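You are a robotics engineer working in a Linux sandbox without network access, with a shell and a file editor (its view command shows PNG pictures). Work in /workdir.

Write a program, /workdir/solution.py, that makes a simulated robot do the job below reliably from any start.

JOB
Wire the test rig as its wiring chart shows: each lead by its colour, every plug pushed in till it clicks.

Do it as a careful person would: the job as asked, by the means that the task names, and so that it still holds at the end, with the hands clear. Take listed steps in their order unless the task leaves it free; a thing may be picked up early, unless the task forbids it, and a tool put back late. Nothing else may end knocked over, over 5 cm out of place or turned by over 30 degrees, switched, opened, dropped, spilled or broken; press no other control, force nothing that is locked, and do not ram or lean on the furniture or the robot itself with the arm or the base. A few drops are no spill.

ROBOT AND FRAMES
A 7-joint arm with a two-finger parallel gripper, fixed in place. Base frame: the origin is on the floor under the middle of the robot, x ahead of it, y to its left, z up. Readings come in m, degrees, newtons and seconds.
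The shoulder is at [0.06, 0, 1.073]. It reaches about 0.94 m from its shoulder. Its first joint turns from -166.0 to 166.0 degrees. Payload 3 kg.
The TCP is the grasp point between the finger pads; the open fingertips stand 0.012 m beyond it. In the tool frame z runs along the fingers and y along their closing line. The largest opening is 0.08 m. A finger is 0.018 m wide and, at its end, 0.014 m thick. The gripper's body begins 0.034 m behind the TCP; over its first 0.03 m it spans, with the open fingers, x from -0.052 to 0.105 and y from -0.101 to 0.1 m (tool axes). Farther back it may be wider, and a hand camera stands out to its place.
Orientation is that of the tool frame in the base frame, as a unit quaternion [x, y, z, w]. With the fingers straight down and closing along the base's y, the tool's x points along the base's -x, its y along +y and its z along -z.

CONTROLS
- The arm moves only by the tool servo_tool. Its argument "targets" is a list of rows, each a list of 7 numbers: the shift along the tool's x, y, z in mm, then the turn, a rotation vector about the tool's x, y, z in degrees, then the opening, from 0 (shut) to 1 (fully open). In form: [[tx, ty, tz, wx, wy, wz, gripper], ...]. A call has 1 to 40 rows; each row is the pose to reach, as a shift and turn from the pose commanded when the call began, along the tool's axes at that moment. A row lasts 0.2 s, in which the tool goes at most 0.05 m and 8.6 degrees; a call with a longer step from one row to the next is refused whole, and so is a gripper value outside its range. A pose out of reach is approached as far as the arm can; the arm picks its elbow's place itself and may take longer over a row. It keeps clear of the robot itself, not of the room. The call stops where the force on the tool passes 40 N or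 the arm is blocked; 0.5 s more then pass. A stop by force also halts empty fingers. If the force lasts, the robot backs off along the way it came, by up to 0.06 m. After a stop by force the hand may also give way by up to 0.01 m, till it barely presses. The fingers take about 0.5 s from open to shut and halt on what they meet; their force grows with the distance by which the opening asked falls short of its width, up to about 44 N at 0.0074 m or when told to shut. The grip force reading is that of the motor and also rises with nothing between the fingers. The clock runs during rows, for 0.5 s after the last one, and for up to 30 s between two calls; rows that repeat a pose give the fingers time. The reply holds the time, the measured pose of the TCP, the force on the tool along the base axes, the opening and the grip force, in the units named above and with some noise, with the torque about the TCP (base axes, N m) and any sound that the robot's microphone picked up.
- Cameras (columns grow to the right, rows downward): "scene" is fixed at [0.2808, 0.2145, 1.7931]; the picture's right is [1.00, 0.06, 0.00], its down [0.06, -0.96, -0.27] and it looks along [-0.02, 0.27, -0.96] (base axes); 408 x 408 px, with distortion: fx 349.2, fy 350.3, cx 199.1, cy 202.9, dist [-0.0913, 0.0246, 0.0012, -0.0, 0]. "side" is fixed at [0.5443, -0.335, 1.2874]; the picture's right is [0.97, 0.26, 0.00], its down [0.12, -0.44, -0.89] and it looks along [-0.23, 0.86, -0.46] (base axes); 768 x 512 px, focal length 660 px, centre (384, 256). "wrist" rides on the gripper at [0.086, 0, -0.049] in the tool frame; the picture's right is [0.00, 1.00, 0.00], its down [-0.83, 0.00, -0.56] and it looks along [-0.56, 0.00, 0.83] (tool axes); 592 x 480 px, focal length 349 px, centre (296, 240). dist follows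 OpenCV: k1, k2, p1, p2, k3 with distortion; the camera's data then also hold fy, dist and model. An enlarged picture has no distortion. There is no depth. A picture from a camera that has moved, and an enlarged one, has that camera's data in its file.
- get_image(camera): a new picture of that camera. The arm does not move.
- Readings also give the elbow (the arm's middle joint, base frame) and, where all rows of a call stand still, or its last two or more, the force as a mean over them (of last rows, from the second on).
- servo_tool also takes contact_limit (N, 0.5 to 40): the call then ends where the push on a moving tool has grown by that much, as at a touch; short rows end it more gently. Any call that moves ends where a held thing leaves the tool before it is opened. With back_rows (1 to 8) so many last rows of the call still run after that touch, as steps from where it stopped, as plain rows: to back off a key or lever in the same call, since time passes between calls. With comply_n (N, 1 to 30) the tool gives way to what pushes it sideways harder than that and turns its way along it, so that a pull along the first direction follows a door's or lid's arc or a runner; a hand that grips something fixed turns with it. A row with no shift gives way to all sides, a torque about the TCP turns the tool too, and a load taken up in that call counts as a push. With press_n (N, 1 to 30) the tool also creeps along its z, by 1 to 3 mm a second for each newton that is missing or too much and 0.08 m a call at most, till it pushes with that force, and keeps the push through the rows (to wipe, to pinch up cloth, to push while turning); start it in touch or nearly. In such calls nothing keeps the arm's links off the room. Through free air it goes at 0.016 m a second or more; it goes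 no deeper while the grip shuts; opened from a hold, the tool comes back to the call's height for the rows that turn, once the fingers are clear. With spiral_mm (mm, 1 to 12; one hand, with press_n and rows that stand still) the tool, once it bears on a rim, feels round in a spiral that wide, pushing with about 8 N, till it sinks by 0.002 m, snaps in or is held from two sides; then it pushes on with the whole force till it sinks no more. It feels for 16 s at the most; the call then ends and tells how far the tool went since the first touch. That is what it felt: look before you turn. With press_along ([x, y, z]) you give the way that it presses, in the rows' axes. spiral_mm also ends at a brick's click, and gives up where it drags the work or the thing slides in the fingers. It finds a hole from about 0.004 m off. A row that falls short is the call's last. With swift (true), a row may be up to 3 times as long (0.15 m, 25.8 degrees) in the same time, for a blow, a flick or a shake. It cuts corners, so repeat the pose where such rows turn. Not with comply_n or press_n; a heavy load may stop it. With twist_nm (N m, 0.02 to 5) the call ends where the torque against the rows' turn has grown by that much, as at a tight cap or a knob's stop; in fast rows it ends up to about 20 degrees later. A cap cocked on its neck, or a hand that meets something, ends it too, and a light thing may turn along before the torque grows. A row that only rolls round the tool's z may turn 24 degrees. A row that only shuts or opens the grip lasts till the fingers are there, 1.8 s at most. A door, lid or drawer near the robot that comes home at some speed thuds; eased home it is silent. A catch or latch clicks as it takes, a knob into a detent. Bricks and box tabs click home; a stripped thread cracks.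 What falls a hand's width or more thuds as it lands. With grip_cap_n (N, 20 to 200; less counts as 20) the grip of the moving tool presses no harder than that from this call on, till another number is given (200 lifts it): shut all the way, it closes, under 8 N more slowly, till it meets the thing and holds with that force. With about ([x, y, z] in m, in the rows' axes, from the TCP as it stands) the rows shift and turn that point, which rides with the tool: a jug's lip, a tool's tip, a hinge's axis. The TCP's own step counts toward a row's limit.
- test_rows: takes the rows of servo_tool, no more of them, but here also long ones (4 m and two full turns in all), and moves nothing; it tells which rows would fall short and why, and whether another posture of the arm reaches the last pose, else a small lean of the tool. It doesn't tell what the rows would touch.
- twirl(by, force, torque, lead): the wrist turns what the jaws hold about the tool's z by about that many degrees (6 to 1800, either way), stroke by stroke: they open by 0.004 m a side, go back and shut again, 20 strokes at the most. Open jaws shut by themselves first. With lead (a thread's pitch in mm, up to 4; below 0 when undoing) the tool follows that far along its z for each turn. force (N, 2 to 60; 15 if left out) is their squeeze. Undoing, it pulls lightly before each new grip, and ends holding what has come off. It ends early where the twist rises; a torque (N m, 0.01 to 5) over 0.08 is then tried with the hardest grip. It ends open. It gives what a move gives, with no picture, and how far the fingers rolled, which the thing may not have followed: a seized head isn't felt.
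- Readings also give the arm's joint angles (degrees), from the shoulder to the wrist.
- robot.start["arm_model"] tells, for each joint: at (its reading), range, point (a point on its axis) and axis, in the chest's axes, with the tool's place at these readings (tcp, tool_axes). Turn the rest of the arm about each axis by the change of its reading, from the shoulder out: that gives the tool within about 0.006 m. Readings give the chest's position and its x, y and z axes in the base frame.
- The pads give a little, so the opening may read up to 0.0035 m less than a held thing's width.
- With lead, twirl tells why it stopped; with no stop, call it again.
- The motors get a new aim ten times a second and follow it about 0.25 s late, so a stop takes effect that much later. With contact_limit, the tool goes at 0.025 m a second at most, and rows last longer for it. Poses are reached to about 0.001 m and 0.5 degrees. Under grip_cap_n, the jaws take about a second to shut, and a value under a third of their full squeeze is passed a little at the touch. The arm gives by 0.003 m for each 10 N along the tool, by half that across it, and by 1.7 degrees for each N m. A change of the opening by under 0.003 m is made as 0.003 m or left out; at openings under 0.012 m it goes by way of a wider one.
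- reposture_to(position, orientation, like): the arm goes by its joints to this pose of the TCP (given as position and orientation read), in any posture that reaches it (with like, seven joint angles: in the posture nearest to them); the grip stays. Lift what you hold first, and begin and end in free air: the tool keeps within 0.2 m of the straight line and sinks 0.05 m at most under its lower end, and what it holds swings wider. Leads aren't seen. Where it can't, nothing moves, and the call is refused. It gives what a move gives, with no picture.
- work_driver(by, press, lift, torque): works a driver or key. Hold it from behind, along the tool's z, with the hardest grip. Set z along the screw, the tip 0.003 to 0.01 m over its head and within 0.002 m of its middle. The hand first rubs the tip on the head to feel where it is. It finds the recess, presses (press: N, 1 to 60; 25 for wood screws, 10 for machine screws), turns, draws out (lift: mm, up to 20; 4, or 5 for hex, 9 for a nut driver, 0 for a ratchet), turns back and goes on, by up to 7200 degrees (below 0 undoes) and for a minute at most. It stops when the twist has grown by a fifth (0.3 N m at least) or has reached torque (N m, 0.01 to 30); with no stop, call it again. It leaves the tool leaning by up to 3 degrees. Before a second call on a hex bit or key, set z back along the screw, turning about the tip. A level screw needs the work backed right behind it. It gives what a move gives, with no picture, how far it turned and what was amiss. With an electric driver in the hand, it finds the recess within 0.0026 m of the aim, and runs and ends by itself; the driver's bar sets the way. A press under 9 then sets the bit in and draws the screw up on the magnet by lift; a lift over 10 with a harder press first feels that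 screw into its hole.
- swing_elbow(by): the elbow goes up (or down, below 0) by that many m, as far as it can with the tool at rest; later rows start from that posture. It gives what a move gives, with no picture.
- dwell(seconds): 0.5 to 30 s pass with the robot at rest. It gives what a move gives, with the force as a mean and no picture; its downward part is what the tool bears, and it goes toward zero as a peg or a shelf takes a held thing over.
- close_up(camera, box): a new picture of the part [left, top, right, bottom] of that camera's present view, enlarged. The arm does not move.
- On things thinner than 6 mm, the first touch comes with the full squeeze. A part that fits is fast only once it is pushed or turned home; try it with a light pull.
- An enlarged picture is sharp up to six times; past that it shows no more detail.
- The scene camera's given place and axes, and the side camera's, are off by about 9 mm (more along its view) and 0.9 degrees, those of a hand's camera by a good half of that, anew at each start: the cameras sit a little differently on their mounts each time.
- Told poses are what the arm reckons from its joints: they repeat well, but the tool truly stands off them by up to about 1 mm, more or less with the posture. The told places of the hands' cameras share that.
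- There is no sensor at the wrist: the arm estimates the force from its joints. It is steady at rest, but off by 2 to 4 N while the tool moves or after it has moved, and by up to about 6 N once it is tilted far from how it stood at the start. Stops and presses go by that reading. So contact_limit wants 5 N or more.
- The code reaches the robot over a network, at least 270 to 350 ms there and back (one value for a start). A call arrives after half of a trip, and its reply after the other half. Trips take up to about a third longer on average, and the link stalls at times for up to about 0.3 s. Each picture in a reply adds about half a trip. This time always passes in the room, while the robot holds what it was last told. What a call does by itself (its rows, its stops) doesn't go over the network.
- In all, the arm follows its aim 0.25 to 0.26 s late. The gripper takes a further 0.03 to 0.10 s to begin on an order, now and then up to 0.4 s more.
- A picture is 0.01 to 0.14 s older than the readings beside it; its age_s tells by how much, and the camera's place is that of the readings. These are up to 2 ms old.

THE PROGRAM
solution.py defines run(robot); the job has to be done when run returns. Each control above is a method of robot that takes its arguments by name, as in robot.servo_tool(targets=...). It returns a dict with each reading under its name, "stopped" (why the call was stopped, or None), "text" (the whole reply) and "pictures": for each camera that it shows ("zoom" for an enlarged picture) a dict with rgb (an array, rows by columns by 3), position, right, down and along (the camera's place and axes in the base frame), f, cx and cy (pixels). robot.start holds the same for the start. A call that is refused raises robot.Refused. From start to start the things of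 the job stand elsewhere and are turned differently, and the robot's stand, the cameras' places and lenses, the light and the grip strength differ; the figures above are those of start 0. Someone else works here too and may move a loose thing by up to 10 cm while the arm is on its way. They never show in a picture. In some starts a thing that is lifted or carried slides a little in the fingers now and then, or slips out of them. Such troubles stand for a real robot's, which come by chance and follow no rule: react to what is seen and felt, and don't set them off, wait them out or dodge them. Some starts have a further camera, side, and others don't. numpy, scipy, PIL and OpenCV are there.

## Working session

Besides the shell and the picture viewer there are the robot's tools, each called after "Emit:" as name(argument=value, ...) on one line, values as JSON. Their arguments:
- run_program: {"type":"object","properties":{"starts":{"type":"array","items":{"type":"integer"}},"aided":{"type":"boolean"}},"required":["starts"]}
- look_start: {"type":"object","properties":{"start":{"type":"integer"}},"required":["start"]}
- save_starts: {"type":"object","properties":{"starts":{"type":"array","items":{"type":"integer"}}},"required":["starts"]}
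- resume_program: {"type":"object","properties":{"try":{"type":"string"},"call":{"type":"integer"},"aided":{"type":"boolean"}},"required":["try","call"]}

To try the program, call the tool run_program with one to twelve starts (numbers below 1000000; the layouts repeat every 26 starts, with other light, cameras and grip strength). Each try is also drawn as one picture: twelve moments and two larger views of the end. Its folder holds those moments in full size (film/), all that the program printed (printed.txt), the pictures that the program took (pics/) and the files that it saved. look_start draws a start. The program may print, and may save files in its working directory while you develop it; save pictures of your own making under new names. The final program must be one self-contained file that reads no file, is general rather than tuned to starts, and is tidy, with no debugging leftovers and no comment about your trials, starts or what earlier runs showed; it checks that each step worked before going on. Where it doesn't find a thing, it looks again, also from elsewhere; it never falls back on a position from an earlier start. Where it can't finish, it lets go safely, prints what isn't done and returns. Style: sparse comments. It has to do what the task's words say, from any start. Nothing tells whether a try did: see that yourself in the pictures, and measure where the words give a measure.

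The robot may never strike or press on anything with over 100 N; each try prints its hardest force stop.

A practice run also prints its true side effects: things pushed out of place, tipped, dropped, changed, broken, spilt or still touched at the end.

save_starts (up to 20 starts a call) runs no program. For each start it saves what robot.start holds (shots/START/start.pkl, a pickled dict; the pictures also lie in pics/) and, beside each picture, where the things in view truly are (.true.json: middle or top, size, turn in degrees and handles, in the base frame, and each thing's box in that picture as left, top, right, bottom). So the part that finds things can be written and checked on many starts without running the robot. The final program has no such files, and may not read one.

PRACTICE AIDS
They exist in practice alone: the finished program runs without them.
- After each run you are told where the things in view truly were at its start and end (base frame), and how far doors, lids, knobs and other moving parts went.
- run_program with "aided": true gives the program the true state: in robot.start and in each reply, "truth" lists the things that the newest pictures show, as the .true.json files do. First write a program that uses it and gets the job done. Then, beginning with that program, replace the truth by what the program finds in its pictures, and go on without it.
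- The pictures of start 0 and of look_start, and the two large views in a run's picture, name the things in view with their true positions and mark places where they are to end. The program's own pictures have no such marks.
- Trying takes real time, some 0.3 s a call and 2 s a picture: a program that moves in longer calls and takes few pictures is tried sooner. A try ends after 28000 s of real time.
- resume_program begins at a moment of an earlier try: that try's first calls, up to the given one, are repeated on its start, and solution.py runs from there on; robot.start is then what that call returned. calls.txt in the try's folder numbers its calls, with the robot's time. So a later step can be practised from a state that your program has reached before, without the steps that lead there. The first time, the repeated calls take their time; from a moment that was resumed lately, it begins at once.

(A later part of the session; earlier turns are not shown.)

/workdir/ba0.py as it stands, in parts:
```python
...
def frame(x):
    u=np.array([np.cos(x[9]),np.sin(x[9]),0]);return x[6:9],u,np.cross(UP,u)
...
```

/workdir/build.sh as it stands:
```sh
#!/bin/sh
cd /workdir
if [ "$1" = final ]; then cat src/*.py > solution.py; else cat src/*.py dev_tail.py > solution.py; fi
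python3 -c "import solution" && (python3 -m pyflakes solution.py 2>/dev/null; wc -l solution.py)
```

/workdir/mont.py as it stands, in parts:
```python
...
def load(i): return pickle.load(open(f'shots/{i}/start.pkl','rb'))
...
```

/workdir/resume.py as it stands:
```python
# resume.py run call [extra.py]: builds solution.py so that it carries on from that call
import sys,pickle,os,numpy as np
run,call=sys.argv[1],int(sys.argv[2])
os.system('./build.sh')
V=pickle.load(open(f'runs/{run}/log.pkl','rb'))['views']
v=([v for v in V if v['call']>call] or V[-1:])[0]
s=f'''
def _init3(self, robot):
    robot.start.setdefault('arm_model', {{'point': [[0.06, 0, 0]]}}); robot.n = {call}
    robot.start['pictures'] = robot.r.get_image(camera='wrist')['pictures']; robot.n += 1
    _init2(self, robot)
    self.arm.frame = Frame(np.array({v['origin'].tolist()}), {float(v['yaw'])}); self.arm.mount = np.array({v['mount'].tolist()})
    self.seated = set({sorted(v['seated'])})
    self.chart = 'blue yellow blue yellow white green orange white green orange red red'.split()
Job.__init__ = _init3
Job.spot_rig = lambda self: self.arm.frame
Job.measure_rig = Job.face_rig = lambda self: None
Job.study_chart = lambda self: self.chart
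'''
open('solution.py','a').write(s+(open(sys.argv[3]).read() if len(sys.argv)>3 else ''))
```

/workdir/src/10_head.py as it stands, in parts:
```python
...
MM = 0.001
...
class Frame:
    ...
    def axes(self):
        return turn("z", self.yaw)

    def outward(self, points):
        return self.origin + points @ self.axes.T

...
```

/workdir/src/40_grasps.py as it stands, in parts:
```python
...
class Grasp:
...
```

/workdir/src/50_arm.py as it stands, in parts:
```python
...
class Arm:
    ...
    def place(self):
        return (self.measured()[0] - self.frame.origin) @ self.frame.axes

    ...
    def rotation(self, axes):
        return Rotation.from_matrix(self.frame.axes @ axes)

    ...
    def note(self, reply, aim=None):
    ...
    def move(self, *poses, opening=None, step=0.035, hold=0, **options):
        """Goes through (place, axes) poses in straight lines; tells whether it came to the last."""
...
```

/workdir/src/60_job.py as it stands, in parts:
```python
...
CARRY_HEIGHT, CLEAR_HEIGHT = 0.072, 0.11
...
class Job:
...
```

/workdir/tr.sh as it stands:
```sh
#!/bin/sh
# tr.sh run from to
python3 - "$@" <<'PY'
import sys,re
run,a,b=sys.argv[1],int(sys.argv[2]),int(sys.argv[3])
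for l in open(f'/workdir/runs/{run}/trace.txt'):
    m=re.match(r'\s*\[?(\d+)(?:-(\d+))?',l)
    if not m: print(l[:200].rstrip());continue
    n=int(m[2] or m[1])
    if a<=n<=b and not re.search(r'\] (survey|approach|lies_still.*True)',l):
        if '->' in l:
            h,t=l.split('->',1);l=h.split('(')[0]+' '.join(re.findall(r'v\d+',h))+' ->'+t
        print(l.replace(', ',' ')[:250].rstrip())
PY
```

Emit:
run_program(starts=[416,417,418,419,420,421,423,424,427,428,430,431])

```text
start 416: the program ran to its end; ended at 1184 s after 519 calls; force stops 0; side effects: none; picture: runs/032_start416/film.png
truly, at the start (base frame, m): blue lead middle [0.121, 0.631, 0.743]; blue plug middle [0.122, 0.732, 0.746], turned -16.0 degrees; blue plug middle [0.172, 0.718, 0.746], turned -16.0 degrees; yellow lead middle [0.228, 0.485, 0.743]; yellow plug middle [0.224, 0.577, 0.746], turned -17.0 degrees; yellow plug middle [0.286, 0.583, 0.746], turned -23.0 degrees; white lead middle [0.244, 0.477, 0.745]; white plug middle [0.316, 0.548, 0.747], turned -61.0 degrees; white plug middle [0.34, 0.512, 0.746], turned -56.0 degrees; green lead middle [0.335, 0.389, 0.743]; green plug middle [0.407, 0.46, 0.746], turned -59.0 degrees; green plug middle [0.433, 0.415, 0.746], turned -62.0 degrees; orange lead middle [0.423, 0.343, 0.743]; orange plug middle [0.506, 0.402, 0.746], turned -70.0 degrees; orange plug middle [0.522, 0.353, 0.746], turned -70.0 degrees; red lead middle [0.52, 0.24, 0.743]
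truly, at the end (base frame, m): blue lead middle [0.176, 0.656, 0.762]; blue plug middle [0.196, 0.767, 0.782], turned -45.0 degrees; blue plug middle [0.286, 0.676, 0.782], turned -45.0 degrees; yellow lead middle [0.215, 0.614, 0.763]; yellow plug middle [0.243, 0.723, 0.782], turned -45.0 degrees; yellow plug middle [0.325, 0.641, 0.782], turned -45.0 degrees; white lead middle [0.357, 0.48, 0.765]; white plug middle [0.361, 0.604, 0.782], turned -45.0 degrees; white plug middle [0.48, 0.486, 0.782], turned -45.0 degrees; green lead middle [0.392, 0.454, 0.764]; green plug middle [0.397, 0.566, 0.782], turned -45.0 degrees; green plug middle [0.524, 0.439, 0.782], turned -45.0 degrees; orange lead middle [0.44, 0.4, 0.764]; orange plug middle [0.433, 0.529, 0.782], turned -45.0 degrees; orange plug middle [0.569, 0.394, 0.782], turned -45.0 degrees; red lead middle [0.562, 0.267, 0.762]
seated 12 tows {} fails cpu 91 real 1104

start 417: the program ran to its end; ended at 1200 s after 532 calls; force stops 0; side effects: none; picture: runs/032_start417/film.png
truly, at the start (base frame, m): blue lead middle [0.058, 0.701, 0.743]; blue plug middle [0.137, 0.764, 0.746], turned -66.0 degrees; blue plug middle [0.158, 0.716, 0.746], turned -66.0 degrees; yellow lead middle [0.186, 0.515, 0.744]; yellow plug middle [0.23, 0.609, 0.746], turned -38.0 degrees; yellow plug middle [0.269, 0.575, 0.746], turned -40.0 degrees; white lead middle [0.235, 0.453, 0.744]; white plug middle [0.308, 0.522, 0.747], turned -61.0 degrees; white plug middle [0.337, 0.479, 0.746], turned -62.0 degrees; green lead middle [0.343, 0.369, 0.743]; green plug middle [0.38, 0.462, 0.746], turned -37.0 degrees; green plug middle [0.422, 0.431, 0.746], turned -37.0 degrees; orange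 lead middle [0.457, 0.276, 0.743]; orange plug middle [0.498, 0.368, 0.746], turned -39.0 degrees; orange plug middle [0.539, 0.335, 0.746], turned -39.0 degrees; red lead middle [0.532, 0.172, 0.743]
truly, at the end (base frame, m): blue lead middle [0.174, 0.655, 0.765]; blue plug middle [0.195, 0.767, 0.782], turned -46.0 degrees; blue plug middle [0.286, 0.677, 0.782], turned -45.0 degrees; yellow lead middle [0.235, 0.603, 0.765]; yellow plug middle [0.243, 0.723, 0.782], turned -45.0 degrees; yellow plug middle [0.325, 0.641, 0.782], turned -45.0 degrees; white lead middle [0.348, 0.505, 0.767]; white plug middle [0.361, 0.605, 0.782], turned -45.0 degrees; white plug middle [0.48, 0.486, 0.782], turned -45.0 degrees; green lead middle [0.399, 0.44, 0.76]; green plug middle [0.397, 0.566, 0.782], turned -45.0 degrees; green plug middle [0.524, 0.439, 0.782], turned -45.0 degrees; orange lead middle [0.44, 0.4, 0.763]; orange plug middle [0.433, 0.529, 0.782], turned -45.0 degrees; orange plug middle [0.569, 0.394, 0.782], turned -45.0 degrees; red lead middle [0.562, 0.267, 0.762]
seated 12 tows {} fails cpu 93 real 1164

start 418: the program ran to its end; ended at 1302 s after 583 calls; force stops 0; side effects: none; picture: runs/032_start418/film.png
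truly, at the start (base frame, m): blue lead middle [0.028, 0.596, 0.742]; blue plug middle [0.047, 0.695, 0.746], turned -26.0 degrees; blue plug middle [0.094, 0.672, 0.746], turned -26.0 degrees; yellow lead middle [0.138, 0.565, 0.743]; yellow plug middle [0.193, 0.652, 0.746], turned -47.0 degrees; yellow plug middle [0.229, 0.614, 0.746], turned -47.0 degrees; white lead middle [0.192, 0.478, 0.743]; white plug middle [0.26, 0.556, 0.746], turned -56.0 degrees; white plug middle [0.289, 0.512, 0.746], turned -56.0 degrees; green lead middle [0.3, 0.465, 0.743]; green plug middle [0.367, 0.546, 0.746], turned -62.0 degrees; green plug middle [0.392, 0.5, 0.746], turned -62.0 degrees; orange lead middle [0.416, 0.352, 0.743]; orange plug middle [0.433, 0.452, 0.746], turned -24.0 degrees; orange plug middle [0.48, 0.43, 0.746], turned -24.0 degrees; red lead middle [0.43, 0.193, 0.742]
truly, at the end (base frame, m): blue lead middle [0.136, 0.695, 0.763]; blue plug middle [0.16, 0.802, 0.782], turned -45.0 degrees; blue plug middle [0.251, 0.712, 0.782], turned -45.0 degrees; yellow lead middle [0.181, 0.65, 0.762]; yellow plug middle [0.207, 0.759, 0.782], turned -45.0 degrees; yellow plug middle [0.289, 0.677, 0.782], turned -45.0 degrees; white lead middle [0.32, 0.515, 0.763]; white plug middle [0.326, 0.64, 0.782], turned -45.0 degrees; white plug middle [0.445, 0.521, 0.782], turned -45.0 degrees; green lead middle [0.37, 0.473, 0.765]; green plug middle [0.361, 0.601, 0.782], turned -45.0 degrees; green plug middle [0.489, 0.474, 0.782], turned -45.0 degrees; orange lead middle [0.406, 0.436, 0.761]; orange plug middle [0.398, 0.565, 0.782], turned -45.0 degrees; orange plug middle [0.534, 0.429, 0.782], turned -45.0 degrees; red lead middle [0.526, 0.303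, 0.762]
seated 12 tows {} fails cpu 117 real 1214

start 419: the program ran to its end; ended at 1138 s after 492 calls; force stops 0; side effects: none; picture: runs/032_start419/film.png
truly, at the start (base frame, m): blue lead middle [0.045, 0.622, 0.743]; blue plug middle [0.103, 0.706, 0.746], turned -45.0 degrees; blue plug middle [0.127, 0.671, 0.746], turned -43.0 degrees; yellow lead middle [0.154, 0.607, 0.743]; yellow plug middle [0.214, 0.69, 0.746], turned -52.0 degrees; yellow plug middle [0.248, 0.651, 0.746], turned -49.0 degrees; white lead middle [0.236, 0.434, 0.743]; white plug middle [0.313, 0.502, 0.746], turned -63.0 degrees; white plug middle [0.336, 0.456, 0.746], turned -63.0 degrees; green lead middle [0.388, 0.371, 0.743]; green plug middle [0.433, 0.461, 0.746], turned -42.0 degrees; green plug middle [0.472, 0.426, 0.746], turned -42.0 degrees; orange lead middle [0.471, 0.27, 0.743]; orange plug middle [0.482, 0.37, 0.746], turned -21.0 degrees; orange plug middle [0.53, 0.351, 0.746], turned -21.0 degrees; red lead middle [0.478, 0.143, 0.742]
truly, at the end (base frame, m): blue lead middle [0.175, 0.655, 0.763]; blue plug middle [0.196, 0.767, 0.782], turned -45.0 degrees; blue plug middle [0.286, 0.676, 0.782], turned -45.0 degrees; yellow lead middle [0.215, 0.615, 0.762]; yellow plug middle [0.243, 0.723, 0.782], turned -45.0 degrees; yellow plug middle [0.325, 0.641, 0.782], turned -45.0 degrees; white lead middle [0.356, 0.48, 0.762]; white plug middle [0.361, 0.604, 0.782], turned -45.0 degrees; white plug middle [0.48, 0.486, 0.782], turned -45.0 degrees; green lead middle [0.412, 0.432, 0.762]; green plug middle [0.397, 0.566, 0.782], turned -45.0 degrees; green plug middle [0.524, 0.439, 0.782], turned -45.0 degrees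; orange lead middle [0.435, 0.408, 0.763]; orange plug middle [0.433, 0.529, 0.782], turned -45.0 degrees; orange plug middle [0.569, 0.394, 0.782], turned -45.0 degrees; red lead middle [0.561, 0.268, 0.762]
seated 12 tows {} fails cpu 87 real 1006

start 420: the program ran to its end; ended at 1189 s after 506 calls; force stops 0; side effects: none; picture: runs/032_start420/film.png
truly, at the start (base frame, m): blue lead middle [0.634, 0.139, 0.737]; blue plug middle [0.702, 0.065, 0.747], turned -152.0 degrees; blue plug middle [0.657, 0.041, 0.747], turned -152.0 degrees; yellow lead middle [0.681, -0.013, 0.743]; yellow plug middle [0.77, -0.073, 0.746], turned -162.0 degrees; yellow plug middle [0.72, -0.089, 0.746], turned -162.0 degrees; white lead middle [0.501, -0.178, 0.745]; white plug middle [0.603, -0.178, 0.747], turned -102.0 degrees; white plug middle [0.591, -0.231, 0.747], turned -105.0 degrees; green lead middle [0.507, -0.184, 0.744]; green plug middle [0.543, -0.284, 0.746], turned -174.0 degrees; green plug middle [0.481, -0.278, 0.747], turned -178.0 degrees; orange lead middle [0.387, -0.297, 0.743]; orange plug middle [0.455, -0.372, 0.746], turned -153.0 degrees; orange plug middle [0.409, -0.395, 0.746], turned -153.0 degrees; red lead middle [0.221, -0.365, 0.743]
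truly, at the end (base frame, m): blue lead middle [0.726, -0.033, 0.764]; blue plug middle [0.838, -0.054, 0.782], turned -135.0 degrees; blue plug middle [0.747, -0.144, 0.782], turned -135.0 degrees; yellow lead middle [0.672, -0.096, 0.762]; yellow plug middle [0.794, -0.101, 0.782], turned -135.0 degrees; yellow plug middle [0.712, -0.183, 0.782], turned -135.0 degrees; white lead middle [0.548, -0.219, 0.76]; white plug middle [0.675, -0.22, 0.782], turned -135.0 degrees; white plug middle [0.557, -0.338, 0.782], turned -135.0 degrees; green lead middle [0.51, -0.257, 0.762]; green plug middle [0.637, -0.255, 0.782], turned -135.0 degrees; green plug middle [0.51, -0.382, 0.782], turned -135.0 degrees; orange lead middle [0.482, -0.294, 0.764]; orange plug middle [0.6, -0.292, 0.782], turned -135.0 degrees; orange plug middle [0.465, -0.427, 0.782], turned -135.0 degrees; red lead middle [0.338, -0.42, 0.762]
seated 12 tows {} fails cpu 92 real 1103

start 421: the program ran to its end; ended at 1190 s after 511 calls; force stops 0; side effects: none; picture: runs/032_start421/film.png
truly, at the start (base frame, m): blue lead middle [0.06, 0.567, 0.742]; blue plug middle [0.105, 0.658, 0.746], turned -41.0 degrees; blue plug middle [0.144, 0.624, 0.746], turned -41.0 degrees; yellow lead middle [0.183, 0.518, 0.743]; yellow plug middle [0.211, 0.616, 0.746], turned -29.0 degrees; yellow plug middle [0.257, 0.591, 0.746], turned -32.0 degrees; white lead middle [0.278, 0.481, 0.743]; white plug middle [0.359, 0.544, 0.746], turned -67.0 degrees; white plug middle [0.379, 0.496, 0.746], turned -67.0 degrees; green lead middle [0.39, 0.339, 0.743]; green plug middle [0.421, 0.435, 0.746], turned -33.0 degrees; green plug middle [0.465, 0.407, 0.746], turned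 -33.0 degrees; orange lead middle [0.453, 0.218, 0.744]; orange plug middle [0.453, 0.319, 0.746], turned -14.0 degrees; orange plug middle [0.503, 0.306, 0.747], turned -15.0 degrees; red lead middle [0.517, 0.247, 0.743]
truly, at the end (base frame, m): blue lead middle [0.17, 0.661, 0.763]; blue plug middle [0.196, 0.767, 0.782], turned -45.0 degrees; blue plug middle [0.286, 0.677, 0.782], turned -45.0 degrees; yellow lead middle [0.216, 0.615, 0.761]; yellow plug middle [0.242, 0.723, 0.782], turned -45.0 degrees; yellow plug middle [0.324, 0.641, 0.782], turned -45.0 degrees; white lead middle [0.356, 0.481, 0.76]; white plug middle [0.361, 0.605, 0.782], turned -45.0 degrees; white plug middle [0.48, 0.486, 0.782], turned -45.0 degrees; green lead middle [0.399, 0.44, 0.763]; green plug middle [0.396, 0.566, 0.782], turned -45.0 degrees; green plug middle [0.524, 0.439, 0.782], turned -45.0 degrees; orange lead middle [0.44, 0.4, 0.765]; orange plug middle [0.433, 0.529, 0.782], turned -45.0 degrees; orange plug middle [0.569, 0.394, 0.782], turned -45.0 degrees; red lead middle [0.562, 0.268, 0.762]
seated 12 tows {} fails cpu 88 real 1090

start 423: the program ran to its end; ended at 1213 s after 526 calls; force stops 0; side effects: none; picture: runs/032_start423/film.png
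truly, at the start (base frame, m): blue lead middle [-0.007, 0.751, 0.743]; blue plug middle [0.085, 0.793, 0.746], turned -81.0 degrees; blue plug middle [0.093, 0.741, 0.746], turned -81.0 degrees; yellow lead middle [0.117, 0.552, 0.744]; yellow plug middle [0.182, 0.628, 0.746], turned -56.0 degrees; yellow plug middle [0.218, 0.586, 0.747], turned -59.0 degrees; white lead middle [0.216, 0.555, 0.743]; white plug middle [0.277, 0.637, 0.746], turned -51.0 degrees; white plug middle [0.309, 0.597, 0.746], turned -51.0 degrees; green lead middle [0.308, 0.43, 0.743]; green plug middle [0.332, 0.527, 0.746], turned -29.0 degrees; green plug middle [0.377, 0.502, 0.746], turned -29.0 degrees; orange lead middle [0.349, 0.308, 0.743]; orange plug middle [0.393, 0.399, 0.746], turned -40.0 degrees; orange plug middle [0.432, 0.365, 0.746], turned -40.0 degrees; red lead middle [0.404, 0.183, 0.741]
truly, at the end (base frame, m): blue lead middle [0.14, 0.691, 0.764]; blue plug middle [0.16, 0.802, 0.782], turned -45.0 degrees; blue plug middle [0.251, 0.712, 0.782], turned -45.0 degrees; yellow lead middle [0.179, 0.654, 0.762]; yellow plug middle [0.207, 0.759, 0.782], turned -45.0 degrees; yellow plug middle [0.289, 0.677, 0.782], turned -45.0 degrees; white lead middle [0.321, 0.515, 0.762]; white plug middle [0.326, 0.64, 0.782], turned -45.0 degrees; white plug middle [0.445, 0.521, 0.782], turned -45.0 degrees; green lead middle [0.363, 0.476, 0.76]; green plug middle [0.361, 0.602, 0.782], turned -45.0 degrees; green plug middle [0.488, 0.474, 0.782], turned -45.0 degrees; orange lead middle [0.405, 0.436, 0.763]; orange plug middle [0.398, 0.565, 0.782], turned -45.0 degrees; orange plug middle [0.534, 0.429, 0.782], turned -45.0 degrees; red lead middle [0.526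, 0.303, 0.762]
seated 12 tows {} fails cpu 91 real 1152

start 424: the program ran to its end; ended at 1552 s after 701 calls; force stops 0; side effects: none; picture: runs/032_start424/film.png
truly, at the start (base frame, m): blue lead middle [0.553, 0.418, 0.743]; blue plug middle [0.651, 0.441, 0.746], turned -92.0 degrees; blue plug middle [0.649, 0.389, 0.746], turned -92.0 degrees; yellow lead middle [0.506, 0.262, 0.743]; yellow plug middle [0.592, 0.318, 0.746], turned -72.0 degrees; yellow plug middle [0.608, 0.269, 0.746], turned -71.0 degrees; white lead middle [0.491, 0.154, 0.744]; white plug middle [0.593, 0.184, 0.746], turned -87.0 degrees; white plug middle [0.589, 0.127, 0.747], turned -92.0 degrees; green lead middle [0.545, 0.086, 0.743]; green plug middle [0.646, 0.077, 0.746], turned -111.0 degrees; green plug middle [0.628, 0.027, 0.746], turned -111.0 degrees; orange lead middle [0.545, -0.009, 0.743]; orange plug middle [0.644, -0.027, 0.746], turned -115.0 degrees; orange plug middle [0.622, -0.074, 0.746], turned -115.0 degrees; red lead middle [0.424, -0.171, 0.741]
truly, at the end (base frame, m): blue lead middle [0.588, 0.39, 0.761]; blue plug middle [0.681, 0.454, 0.782], turned -90.0 degrees; blue plug middle [0.681, 0.326, 0.782], turned -90.0 degrees; yellow lead middle [0.588, 0.331, 0.764]; yellow plug middle [0.683, 0.39, 0.782], turned -90.0 degrees; yellow plug middle [0.683, 0.274, 0.782], turned -90.0 degrees; white lead middle [0.592, 0.145, 0.762]; white plug middle [0.683, 0.222, 0.782], turned -90.0 degrees; white plug middle [0.683, 0.054, 0.782], turned -90.0 degrees; green lead middle [0.597, 0.064, 0.762]; green plug middle [0.681, 0.17, 0.782], turned -90.0 degrees; green plug middle [0.681, -0.01, 0.782], turned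 -90.0 degrees; orange lead middle [0.596, 0.03, 0.762]; orange plug middle [0.681, 0.118, 0.782], turned -90.0 degrees; orange plug middle [0.681, -0.074, 0.782], turned -90.0 degrees; red lead middle [0.586, -0.158, 0.762]
seated 12 tows {} fails w7@338 w7@350 w7@362 w7@374 w7@386 w7@415 w7@431 w7@447 w7@463 w7@479 w7@512 cpu 121 real 1362

start 427: the program ran to its end; ended at 1222 s after 530 calls; force stops 0; side effects: none; picture: runs/032_start427/film.png
truly, at the start (base frame, m): blue lead middle [0.73, 0.066, 0.743]; blue plug middle [0.82, 0.022, 0.746], turned -131.0 degrees; blue plug middle [0.786, -0.018, 0.746], turned -131.0 degrees; yellow lead middle [0.599, -0.021, 0.743]; yellow plug middle [0.688, -0.073, 0.746], turned -135.0 degrees; yellow plug middle [0.652, -0.11, 0.746], turned -135.0 degrees; white lead middle [0.509, -0.143, 0.743]; white plug middle [0.6, -0.191, 0.746], turned -133.0 degrees; white plug middle [0.565, -0.229, 0.746], turned -133.0 degrees; green lead middle [0.449, -0.228, 0.743]; green plug middle [0.536, -0.278, 0.746], turned -135.0 degrees; green plug middle [0.499, -0.315, 0.746], turned -134.0 degrees; orange lead middle [0.379, -0.241, 0.744]; orange plug middle [0.437, -0.324, 0.747], turned -156.0 degrees; orange plug middle [0.392, -0.34, 0.746], turned -159.0 degrees; red lead middle [0.273, -0.379, 0.743]
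truly, at the end (base frame, m): blue lead middle [0.726, -0.033, 0.763]; blue plug middle [0.838, -0.054, 0.782], turned -136.0 degrees; blue plug middle [0.747, -0.145, 0.782], turned -135.0 degrees; yellow lead middle [0.686, -0.073, 0.761]; yellow plug middle [0.794, -0.101, 0.782], turned -135.0 degrees; yellow plug middle [0.712, -0.183, 0.782], turned -136.0 degrees; white lead middle [0.552, -0.214, 0.76]; white plug middle [0.675, -0.22, 0.782], turned -135.0 degrees; white plug middle [0.557, -0.339, 0.782], turned -135.0 degrees; green lead middle [0.519, -0.252, 0.763]; green plug middle [0.637, -0.255, 0.782], turned -136.0 degrees; green plug middle [0.51, -0.382, 0.782], turned -135.0 degrees; orange lead middle [0.471, -0.298, 0.765]; orange plug middle [0.6, -0.292, 0.782], turned -135.0 degrees; orange plug middle [0.464, -0.428, 0.782], turned -135.0 degrees; red lead middle [0.338, -0.42, 0.762]
seated 12 tows {} fails cpu 92 real 1145

start 428: the program ran to its end; ended at 1169 s after 510 calls; force stops 0; side effects: none; picture: runs/032_start428/film.png
truly, at the start (base frame, m): blue lead middle [0.455, 0.585, 0.743]; blue plug middle [0.556, 0.588, 0.746], turned -103.0 degrees; blue plug middle [0.544, 0.538, 0.746], turned -103.0 degrees; yellow lead middle [0.489, 0.401, 0.743]; yellow plug middle [0.58, 0.45, 0.746], turned -76.0 degrees; yellow plug middle [0.592, 0.399, 0.746], turned -76.0 degrees; white lead middle [0.459, 0.349, 0.745]; white plug middle [0.56, 0.314, 0.747], turned -118.0 degrees; white plug middle [0.528, 0.281, 0.746], turned -119.0 degrees; green lead middle [0.492, 0.219, 0.743]; green plug middle [0.591, 0.199, 0.746], turned -116.0 degrees; green plug middle [0.568, 0.153, 0.746],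 turned -116.0 degrees; orange lead middle [0.495, 0.021, 0.743]; orange plug middle [0.595, 0.036, 0.746], turned -97.0 degrees; orange plug middle [0.589, -0.016, 0.746], turned -97.0 degrees; red lead middle [0.496, -0.133, 0.743]
truly, at the end (base frame, m): blue lead middle [0.537, 0.49, 0.763]; blue plug middle [0.631, 0.554, 0.782], turned -91.0 degrees; blue plug middle [0.631, 0.426, 0.782], turned -90.0 degrees; yellow lead middle [0.537, 0.433, 0.761]; yellow plug middle [0.633, 0.49, 0.782], turned -90.0 degrees; yellow plug middle [0.633, 0.374, 0.782], turned -91.0 degrees; white lead middle [0.541, 0.241, 0.764]; white plug middle [0.633, 0.322, 0.782], turned -90.0 degrees; white plug middle [0.633, 0.154, 0.782], turned -90.0 degrees; green lead middle [0.543, 0.18, 0.76]; green plug middle [0.631, 0.27, 0.782], turned -90.0 degrees; green plug middle [0.631, 0.09, 0.782], turned -90.0 degrees; orange lead middle [0.545, 0.122, 0.763]; orange plug middle [0.631, 0.218, 0.782], turned -90.0 degrees; orange plug middle [0.631, 0.026, 0.782], turned -90.0 degrees; red lead middle [0.536, -0.058, 0.762]
seated 12 tows {} fails cpu 85 real 1026

start 430: the program ran to its end; ended at 1385 s after 589 calls; force stops 0; side effects: none; picture: runs/032_start430/film.png
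truly, at the start (base frame, m): blue lead middle [0.119, 0.632, 0.743]; blue plug middle [0.14, 0.731, 0.746], turned -27.0 degrees; blue plug middle [0.186, 0.707, 0.746], turned -27.0 degrees; yellow lead middle [0.154, 0.45, 0.742]; yellow plug middle [0.225, 0.525, 0.747], turned -59.0 degrees; yellow plug middle [0.253, 0.48, 0.746], turned -58.0 degrees; white lead middle [0.222, 0.533, 0.743]; white plug middle [0.309, 0.588, 0.746], turned -73.0 degrees; white plug middle [0.324, 0.538, 0.746], turned -73.0 degrees; green lead middle [0.362, 0.305, 0.743]; green plug middle [0.39, 0.418, 0.746], turned -20.0 degrees; green plug middle [0.426, 0.362, 0.746], turned -26.0 degrees; orange lead middle [0.474, 0.285, 0.743]; orange plug middle [0.52, 0.371, 0.746], turned -44.0 degrees; orange plug middle [0.563, 0.339, 0.746], turned -44.0 degrees; red lead middle [0.513, 0.156, 0.743]
truly, at the end (base frame, m): blue lead middle [0.176, 0.655, 0.761]; blue plug middle [0.196, 0.767, 0.782], turned -45.0 degrees; blue plug middle [0.287, 0.676, 0.782], turned -44.0 degrees; yellow lead middle [0.241, 0.702, 0.802]; yellow plug middle [0.243, 0.723, 0.782], turned 135.0 degrees; yellow plug middle [0.324, 0.641, 0.782], turned -46.0 degrees; white lead middle [0.355, 0.481, 0.761]; white plug middle [0.361, 0.604, 0.782], turned -45.0 degrees; white plug middle [0.48, 0.486, 0.782], turned -45.0 degrees; green lead middle [0.399, 0.44, 0.76]; green plug middle [0.397, 0.566, 0.782], turned -45.0 degrees; green plug middle [0.524, 0.439, 0.782], turned -45.0 degrees; orange lead middle [0.44, 0.4, 0.765]; orange plug middle [0.433, 0.529, 0.782], turned -45.0 degrees; orange plug middle [0.569, 0.394, 0.782], turned -45.0 degrees; red lead middle [0.562, 0.267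, 0.762]
seated 12 tows {} fails cpu 115 real 1321

start 431: the program ran to its end; ended at 1222 s after 532 calls; force stops 0; side effects: none; picture: runs/032_start431/film.png
truly, at the start (base frame, m): blue lead middle [0.076, 0.648, 0.743]; blue plug middle [0.11, 0.743, 0.746], turned -35.0 degrees; blue plug middle [0.153, 0.713, 0.746], turned -35.0 degrees; yellow lead middle [0.188, 0.578, 0.743]; yellow plug middle [0.232, 0.671, 0.746], turned -40.0 degrees; yellow plug middle [0.272, 0.638, 0.746], turned -40.0 degrees; white lead middle [0.285, 0.44, 0.744]; white plug middle [0.281, 0.542, 0.746], turned -12.0 degrees; white plug middle [0.332, 0.533, 0.747], turned -14.0 degrees; green lead middle [0.333, 0.417, 0.744]; green plug middle [0.399, 0.496, 0.746], turned -53.0 degrees; green plug middle [0.425, 0.452, 0.746], turned -54.0 degrees; orange lead middle [0.404, 0.26, 0.746]; orange plug middle [0.394, 0.361, 0.746], turned -8.0 degrees; orange plug middle [0.445, 0.351, 0.747], turned -11.0 degrees; red lead middle [0.41, 0.242, 0.743]
truly, at the end (base frame, m): blue lead middle [0.143, 0.69, 0.761]; blue plug middle [0.16, 0.802, 0.782], turned -46.0 degrees; blue plug middle [0.251, 0.712, 0.782], turned -45.0 degrees; yellow lead middle [0.179, 0.65, 0.762]; yellow plug middle [0.207, 0.759, 0.782], turned -45.0 degrees; yellow plug middle [0.289, 0.677, 0.782], turned -46.0 degrees; white lead middle [0.323, 0.514, 0.761]; white plug middle [0.326, 0.64, 0.782], turned -45.0 degrees; white plug middle [0.445, 0.521, 0.782], turned -45.0 degrees; green lead middle [0.364, 0.474, 0.761]; green plug middle [0.361, 0.601, 0.782], turned -45.0 degrees; green plug middle [0.488, 0.474, 0.782], turned -45.0 degrees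; orange lead middle [0.405, 0.436, 0.763]; orange plug middle [0.398, 0.565, 0.782], turned -45.0 degrees; orange plug middle [0.534, 0.429, 0.782], turned -45.0 degrees; red lead middle [0.526, 0.303, 0.762]
seated 12 tows {} fails cpu 96 real 1180
```

```bash
cd /workdir && ./tr.sh 032_start424 300 560 | grep -vE "let_go|inspect|seat_of|^ +[0-9]+ t[0-9]+ (take|press|insert)" | cut -c1-170 | awk 'NR<45 || NR>75' | head -90
```

```text
[301-301] place_plug v70 v71 -> <white [271.2 -105.7 9.1] yaw 11.4 pitch 0.4 s 0.83>
[301-301] plan v70 v71 -> <G [271.8 -109.0 15.2] yaw 11 tilt 12 open 26  cost 0.02>
   302 t691 approach [272.3 -108.7 110.9] F [1.9 0.0 -0.4] w 80.1
[303-303] plan v70 v71 v72 -> <G [271.9 -108.9 15.1] yaw 11 tilt 12 open 26  cost 0.07>
[303-309] take  -> True
   310 t705 carry [276.1 -130.6 18.1] F [0.6 -0.3 -0.2] w 12.0
   311 t712 carry [231.8 -63.9 47.6] F [1.1 -0.5 0.1] w 12.0
[309-311] carry  -> True
[312-312] fit_held v73 -> <white [231.9 -58.4 38.9] yaw 0.1 pitch 1.4 s 0.61>
[312-312] ring_shift v73 -> ([0.0 0.0 0.1] 0.9103406)
[314-317] push_home  -> True
[311-317] insert  -> True
[297-317] connect  -> True
[319-321] next_plug  -> (<white [327.7 -96.0 6.5] yaw -36.0 pitch 0.0 s 0.88> 7)
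[325-325] place_plug v75 v76 -> <white [329.0 -97.1 7.9] yaw -38.7 pitch -1.4 s 0.63>
[325-325] plan v75 v76 -> <G [308.6 -121.1 13.2] yaw -43 tilt 4 open 16 TOW ([328.1 -211.5 13.6] -4.141) cost 0.50>
   326 t746 approach [308.6 -121.4 110.5] F [0.2 -0.1 0.5] w 79.8
[327-327] plan v75 v76 v77 -> <G [308.8 -120.8 13.1] yaw -43 tilt 4 open 16 TOW ([328.3 -211.4 13.6] -3.851) cost 0.50>
[327-333] take  -> True
   334 t763 connect [328.2 -210.6 14.5] F [0.4 -0.5 0.6] w 4.2
[321-334] connect  -> True
[336-338] next_plug  -> (<white [347.3 -197.5 6.5] yaw -66.0 pitch 0.0 s 1.00> 7)
[342-342] place_plug v79 v80 -> <white [348.0 -197.8 9.4] yaw -67.0 pitch 0.5 s 0.84>
[342-342] plan v79 v80 -> <G [344.9 -199.0 15.5] yaw -67 tilt 12 open 26  cost 0.02>
   343 t784 approach [344.0 -198.8 109.4] F [-0.2 -0.9 1.2] w 80.1
[344-344] plan v79 v80 v81 -> <G [344.9 -198.6 14.6] yaw -67 tilt 12 open 26  cost 0.07>
[344-345] take  -> False
[338-345] connect  -> False
[348-350] next_plug  -> (<white [348.1 -196.8 6.5] yaw -66.0 pitch 0.0 s 1.00> 7)
[354-354] place_plug v84 v85 -> <white [348.0 -197.6 8.5] yaw -66.9 pitch 0.3 s 0.85>
[354-354] plan v84 v85 -> <G [337.7 -194.4 14.6] yaw -67 tilt 12 open 32  cost 0.81>
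   355 t806 approach [337.9 -194.0 109.8] F [0.7 -1.0 0.0] w 80.1
[356-356] plan v84 v85 v86 -> <G [337.6 -194.3 14.6] yaw -67 tilt 12 open 32  cost 0.86>
[356-357] take  -> False
[350-357] connect  -> False
[360-362] next_plug  -> (<white [348.3 -196.2 6.5] yaw -66.0 pitch 0.0 s 1.00> 7)
[366-366] place_plug v89 v90 -> <white [347.9 -197.6 8.3] yaw -67.3 pitch 0.6 s 0.75>
[366-366] plan v89 v90 -> <G [342.9 -207.2 14.6] yaw -67 tilt 12 open 32  cost 0.82>
   367 t829 approach [343.3 -207.2 110.7] F [-0.2 -1.0 -0.2] w 80.1
[368-368] plan v89 v90 v91 -> <G [342.9 -207.1 14.6] yaw -67 tilt 12 open 32  cost 0.83>
[368-369] take  -> False
[362-369] connect  -> False
[372-374] next_plug  -> (<white [347.5 -197.0 6.5] yaw -66.0 pitch 0.0 s 1.00> 7)
[378-378] place_plug v94 v95 -> <white [347.9 -197.7 8.7] yaw -67.1 pitch 1.1 s 0.81>
[437-437] plan v113 v114 v115 -> <G [350.1 -172.4 14.6] yaw -60 tilt 12 open 32  cost 0.84>
[437-442] take  -> False
[431-442] connect  -> False
[445-447] next_plug  -> (<white [360.5 -174.1 6.5] yaw -60.0 pitch 0.0 s 1.00> 7)
[451-451] place_plug v118 v119 -> <white [360.8 -174.7 7.8] yaw -60.5 pitch -0.8 s 0.81>
[451-451] plan v118 v119 -> <G [357.0 -185.0 14.6] yaw -60 tilt 12 open 32  cost 0.83>
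   452 t1005 approach [357.1 -184.2 110.9] F [-0.2 -1.4 -1.1] w 80.1
[453-453] plan v118 v119 v120 -> <G [357.0 -184.9 14.6] yaw -60 tilt 12 open 32  cost 0.87>
[453-458] take  -> False
[447-458] connect  -> False
[461-463] next_plug  -> (<white [360.7 -173.8 6.5] yaw -60.0 pitch 0.0 s 1.00> 7)
[467-467] place_plug v123 v124 -> <white [360.8 -174.6 7.6] yaw -60.8 pitch -1.4 s 0.82>
[467-467] plan v123 v124 -> <G [358.7 -167.7 14.6] yaw -61 tilt 12 open 32  cost 0.86>
   468 t1039 approach [358.5 -167.1 110.2] F [0.6 -0.2 0.6] w 80.1
[469-469] plan v123 v124 v125 -> <G [358.8 -167.6 14.6] yaw -61 tilt 12 open 32  cost 0.88>
[469-474] take  -> False
[463-474] connect  -> False
[477-479] next_plug  -> (<white [361.6 -173.5 6.5] yaw -60.0 pitch 0.0 s 1.00> 7)
[483-483] place_plug v128 v129 -> <white [360.6 -174.5 7.5] yaw -60.2 pitch -1.3 s 0.81>
[483-483] plan v128 v129 -> <G [365.3 -179.8 14.6] yaw -60 tilt 12 open 32  cost 0.86>
   484 t1073 approach [365.5 -179.3 110.1] F [0.2 -0.4 -0.9] w 80.1
[485-485] plan v128 v129 v130 -> <G [365.4 -179.7 14.6] yaw -60 tilt 12 open 32  cost 0.88>
[485-490] take  -> False
[479-490] connect  -> False
[493-495] next_plug  -> (<white [360.7 -173.9 6.5] yaw -60.0 pitch 0.0 s 1.00> 7)
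[499-499] place_plug v133 v134 -> <white [360.8 -174.5 7.5] yaw -60.4 pitch -1.0 s 0.81>
[499-499] plan v133 v134 -> <G [339.6 -186.5 13.0] yaw -60 tilt 4 open 16 TOW ([360.8 -219.4 13.6] 0) cost 0.14>
   500 t1108 approach [339.4 -187.1 109.8] F [-0.4 -0.6 0.2] w 80.1
[501-501] plan v133 v134 v135 -> <G [339.7 -186.5 13.4] yaw -60 tilt 4 open 16 TOW ([375.9 -219.3 13.6] 0) cost 0.20>
[501-507] take  -> True
   508 t1123 connect [375.7 -219.3 15.2] F [0.9 -0.5 0.5] w 5.9
[495-508] connect  -> True
[510-512] next_plug  -> (<white [389.6 -212.4 6.5] yaw -66.0 pitch 0.0 s 1.00> 7)
[516-516] place_plug v137 v138 -> <white [388.8 -212.6 8.4] yaw -66.0 pitch 0.9 s 0.82>
[516-516] plan v137 v138 -> <G [385.8 -213.9 14.6] yaw -66 tilt 12 open 26  cost 0.05>
   517 t1143 approach [386.3 -213.9 110.2] F [-0.6 -0.9 -0.3] w 79.8
[518-518] plan v137 v138 v139 -> <G [385.8 -213.8 14.6] yaw -66 tilt 12 open 26  cost 0.01>
[518-523] take  -> False
[512-523] connect  -> False
[526-528] next_plug  -> (<white [388.3 -213.4 6.5] yaw -66.0 pitch 0.0 s 1.00> 7)
[532-532] place_plug v142 v143 -> <white [388.9 -212.4 8.4] yaw -66.2 pitch 0.9 s 0.76>
[532-532] plan v142 v143 -> <G [378.4 -209.4 14.6] yaw -66 tilt 12 open 32  cost 0.84>
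   533 t1177 approach [378.0 -209.6 110.0] F [0.9 -0.7 -0.5] w 79.8
[534-534] plan v142 v143 v144 -> <G [378.3 -209.2 14.6] yaw -66 tilt 12 open 32  cost 0.81>
[534-540] take  -> True
   541 t1190 carry [358.6 -218.2 18.6] F [0.9 -0.8 -0.6] w 12.0
```

```bash
cd /workdir && grep -E "^ +(345|357|369|381|39[0-9]|42[2-6]|43[89]|44[0-2]|519|52[0-3]|53[5-9]) " runs/032_start424/trace.txt | cut -c1-420; grep -E "^ *(345|442|523)[ :.]" runs/032_start424/calls.txt | cut -c1-400; ls runs/032_start424
```

```text
   345 t786 take [338.8, -200.7, 90.6] F [-0.3, -1.2, 0.6] w 26.3  
   357 t809 take [332.6, -197.1, 93.0] F [-0.8, -1.2, -0.9] w 31.9  
   369 t831 take [337.8, -209.4, 93.3] F [-0.9, -0.7, -0.5] w 31.9  
   381 t854 take [339.8, -193.6, 87.6] F [0.7, -0.2, -0.5] w 32.2  
   391 t874 approach [351.3, -202.8, 109.8] F [-0.4, -0.8, -1.0] w 80.1  
   393 t876 take [345.4, -206.8, 88.1] F [0.6, -0.4, 1.1] w 32.2  
   394 t881 let_go [324.3, -214.3, 197.5] F [-0.2, -0.9, -0.3] w 32.2  
   422 t939 take [347.0, -182.7, 73.6] F [0.3, -0.5, -0.9] w 25.8  
   423 t940 take [350.9, -179.8, 54.9] F [0.4, 0.1, -0.3] w 25.8  
   424 t942 take [352.9, -178.1, 48.1] F [0.6, -0.5, -0.8] w 25.8  
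   425 t944 take [355.6, -176.8, 42.4] F [1.6, -0.6, -0.5] w 25.8  
   426 t948 take [357.3, -174.9, 36.1] F [0.8, -0.5, 0.0] w 25.8  
   438 t972 take [339.5, -179.2, 73.8] F [-0.0, -0.9, 0.3] w 32.5  
   439 t974 take [343.6, -176.2, 56.0] F [-0.5, -0.5, -0.3] w 32.5  
   440 t975 take [346.0, -175.0, 48.5] F [-0.1, -0.7, -0.1] w 32.5  
   441 t977 take [347.4, -172.9, 42.7] F [-0.4, -1.1, -0.2] w 32.5  
   442 t982 take [350.0, -171.8, 35.3] F [-0.3, -0.6, 0.4] w 32.5  
   519 t1146 take [374.4, -218.4, 74.6] F [0.0, -1.3, -0.8] w 25.8  
   520 t1147 take [374.4, -218.3, 74.6] F [0.2, -1.4, -0.7] w 25.8  
   521 t1148 take [377.4, -217.8, 67.1] F [-0.2, -0.3, 0.3] w 25.8  
   522 t1150 take [379.4, -216.2, 62.0] F [-0.3, -0.5, -0.4] w 25.8  
   523 t1155 take [381.4, -214.8, 55.3] F [-0.5, -0.6, 0.5] w 25.8  
   535 t1180 take [366.9, -214.7, 73.4] F [-0.7, -0.4, -0.4] w 31.9  
   536 t1181 take [372.8, -212.0, 44.1] F [-0.6, -0.7, 0.0] w 31.9  
   537 t1182 take [375.1, -210.8, 30.9] F [-1.1, -1.4, -0.6] w 31.9  
   538 t1185 take [377.0, -209.3, 17.5] F [0.2, -1.8, -0.9] w 31.9  
   539 t1187 take [378.2, -209.3, 14.7] F [-0.5, -1.1, -0.2] w 31.9  
345 786.1 s servo_tool
442 981.8 s servo_tool
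523 1154.7 s servo_tool
calls.txt
film
film.png
log.pkl
pics
printed.txt
solution.py
trace.txt
```

```bash
cd /workdir && cat > x_stall.py <<'E'

def _wire(self):
    arm = self.arm; r = arm.robot
    g = Grasp(np.array([0.3449, -0.1986, 0.0146]), -67, 12, 0.026, 0)
    def st(t): print(t, (arm.place*1000).round(), arm.reply['joint angles'], arm.reply['elbow'])
    def test():
        start, back = arm.aim[0], arm.aim[1].inv()
        row = np.r_[back.apply(arm.frame.outward(g.place) - start) / MM, (back * arm.rotation(g.axes)).as_rotvec(degrees=True), 1].tolist()
        rep = r.test_rows(targets=[row]); print({k: v for k, v in rep.items() if k != 'pictures'})
    st('start'); print(arm.reply['position']); test()
    arm.move((g.place - 0.06 * g.axes[:, 2], g.axes), opening=g.opening, hold=2); st('down'); print(arm.reply['text'][:900])
    arm.move(([*g.place[:2], CLEAR_HEIGHT], g.axes)); st('up')
    for by in (0.1, -0.1):
        arm.note(r.swing_elbow(by=by)); st(f'swing {by}'); test()
Job.wire = _wire
Job.withdraw = lambda self: None
E
python3 resume.py 032_start424 344 x_stall.py; python3 -c "
import pickle,glob;d=pickle.load(open(glob.glob('shots/*/start.pkl')[0],'rb'));print(d['arm_model'])"
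```

```text
1561 solution.py
{'at': [32.37, -19.05, 0.1, 140.47, 0.04, 58.59, 32.45], 'range': [[-164.0, 164.0], [-99.0, 99.0], [-164.0, 164.0], [6.0, 174.0], [-164.0, 164.0], [-33.0, 179.0], [-209.0, 119.0]], 'point': [[0.06, 0.0, 0.0], [0.06, 0.0, 0.0], [-0.0271, -0.0552, 0.2987], [0.0387, -0.0134, 0.3256], [0.3515, 0.1856, 0.1959], [0.3515, 0.1856, 0.1959], [0.4257, 0.2328, 0.0889]], 'axis': [[0.0, 0.0, 1.0], [-0.5354, 0.8446, 0.0], [-0.2757, -0.1748, 0.9452], [-0.5369, 0.8437, -0.0006], [0.7202, 0.4579, -0.5212], [-0.5366, 0.8438, 0.0], [-0.0001, -0.0001, -1.0]], 'slides': [False, False, False, False, False, False, False], 'tcp': [0.4257, 0.2328, -0.0111], 'tool_axes': [[-1.0, 0.0, 0.0001], [0.0, 1.0, -0.0001], [-0.0001, -0.0001, -1.0]]}
```

Emit:
resume_program(try="032_start424", call=343)

```text
start 424: the program ran to its end; ended at 790 s after 8 calls; force stops 0; side effects: none; picture: runs/033_start424/film.png
truly, at the start (base frame, m): blue lead middle [0.553, 0.418, 0.743]; blue plug middle [0.651, 0.441, 0.746], turned -92.0 degrees; blue plug middle [0.649, 0.389, 0.746], turned -92.0 degrees; yellow lead middle [0.506, 0.262, 0.743]; yellow plug middle [0.592, 0.318, 0.746], turned -72.0 degrees; yellow plug middle [0.608, 0.269, 0.746], turned -71.0 degrees; white lead middle [0.491, 0.154, 0.744]; white plug middle [0.593, 0.184, 0.746], turned -87.0 degrees; white plug middle [0.589, 0.127, 0.747], turned -92.0 degrees; green lead middle [0.545, 0.086, 0.743]; green plug middle [0.646, 0.077, 0.746], turned -111.0 degrees; green plug middle [0.628, 0.027, 0.746], turned -111.0 degrees; orange lead middle [0.545, -0.009, 0.743]; orange plug middle [0.644, -0.027, 0.746], turned -115.0 degrees; orange plug middle [0.622,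 -0.074, 0.746], turned -115.0 degrees; red lead middle [0.424, -0.171, 0.741]
truly, at the end (base frame, m): blue lead middle [0.588, 0.39, 0.761]; blue plug middle [0.681, 0.454, 0.782], turned -90.0 degrees; blue plug middle [0.681, 0.326, 0.782], turned -91.0 degrees; yellow lead middle [0.588, 0.331, 0.764]; yellow plug middle [0.683, 0.39, 0.782], turned -90.0 degrees; yellow plug middle [0.683, 0.274, 0.782], turned -90.0 degrees; white lead middle [0.535, 0.226, 0.754]; white plug middle [0.683, 0.222, 0.782], turned -90.0 degrees; white plug middle [0.499, 0.104, 0.747], turned -157.0 degrees; green lead middle [0.597, 0.064, 0.762]; green plug middle [0.681, 0.17, 0.782], turned -90.0 degrees; green plug middle [0.681, -0.01, 0.782], turned -90.0 degrees; orange lead middle [0.596, 0.031, 0.763]; orange plug middle [0.681, 0.118, 0.782], turned -90.0 degrees; orange plug middle [0.681, -0.074, 0.782], turned -90.0 degrees; red lead middle [0.586, -0.158, 0.762]
start [ 344. -199.  109.] [148.3, -13.1, -135.2, 145.0, -44.4, 31.1, 119.1] [0.2001, -0.018, 1.368]
[0.4964, 0.11, 0.8501]
{'stopped': None, 'text': 'would fall short: row 1 (row 1: joint 1, 7 at its end (1 is at the shoulder); short by 0.072 m and 0.0 degrees; another posture of the arm reaches the last pose)', 'would fall short': 'row 1 (row 1: joint 1, 7 at its end (1 is at the shoulder); short by 0.072 m and 0.0 degrees; another posture of the arm reaches the last pose)'}
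down [ 338. -201.   89.] [163.4, -14.5, -150.0, 144.7, -43.5, 27.5, 118.9] [0.2141, -0.0029, 1.361]
time: 785.9
position: [0.4942, 0.1161, 0.8298]
orientation: [0.546, 0.832, -0.057, 0.083]
ft_force: [-1.2, 0.3, 0.4]
torque: [-0.01, -0.03, 0.09]
grip_width: 0.0263
grip_force: 0.0
joint angles: [163.4, -14.5, -150.0, 144.7, -43.5, 27.5, 118.9]
elbow: [0.2141, -0.0029, 1.361]
out of reach, approached as far as the arm can: row 2 (row 2: joint 1, 7 at its end (1 is at the shoulder); short by 0.017 m and 0.0 degrees)
joints allow a turn about the tool's z of: [0.0, -340.0]
chest position: [0.0002, -0.0001, 1.0731]
chest axes: [[1.0, 0.0, -0.0002], [0.0, 1.0, 0.0], [0.0002, 0.0, 1.0]]
up [ 346. -199.  111.] [160.4, -10.3, -147.0, 146.0, -38.3, 28.4, 114.3] [0.1928, 0.0001, 1.3709]
swing 0.1 [ 346. -199.  110.] [160.4, -10.4, -147.1, 146.0, -38.4, 28.4, 114.5] [0.1928, 0.0001, 1.3709]
{'stopped': None, 'text': 'would fall short: row 1 (row 1: joint 1, 7 at its end (1 is at the shoulder); short by 0.073 m and 0.0 degrees; another posture of the arm reaches the last pose)', 'would fall short': 'row 1 (row 1: joint 1, 7 at its end (1 is at the shoulder); short by 0.073 m and 0.0 degrees; another posture of the arm reaches the last pose)'}
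swing -0.1 [ 346. -199.  110.] [160.4, -10.4, -147.1, 146.0, -38.4, 28.4, 114.5] [0.1928, 0.0001, 1.3709]
{'stopped': None, 'text': 'would fall short: row 1 (row 1: joint 1, 7 at its end (1 is at the shoulder); short by 0.073 m and 0.0 degrees; another posture of the arm reaches the last pose)', 'would fall short': 'row 1 (row 1: joint 1, 7 at its end (1 is at the shoulder); short by 0.073 m and 0.0 degrees; another posture of the arm reaches the last pose)'}
seated 11 tows {} fails cpu 1 real 4
```

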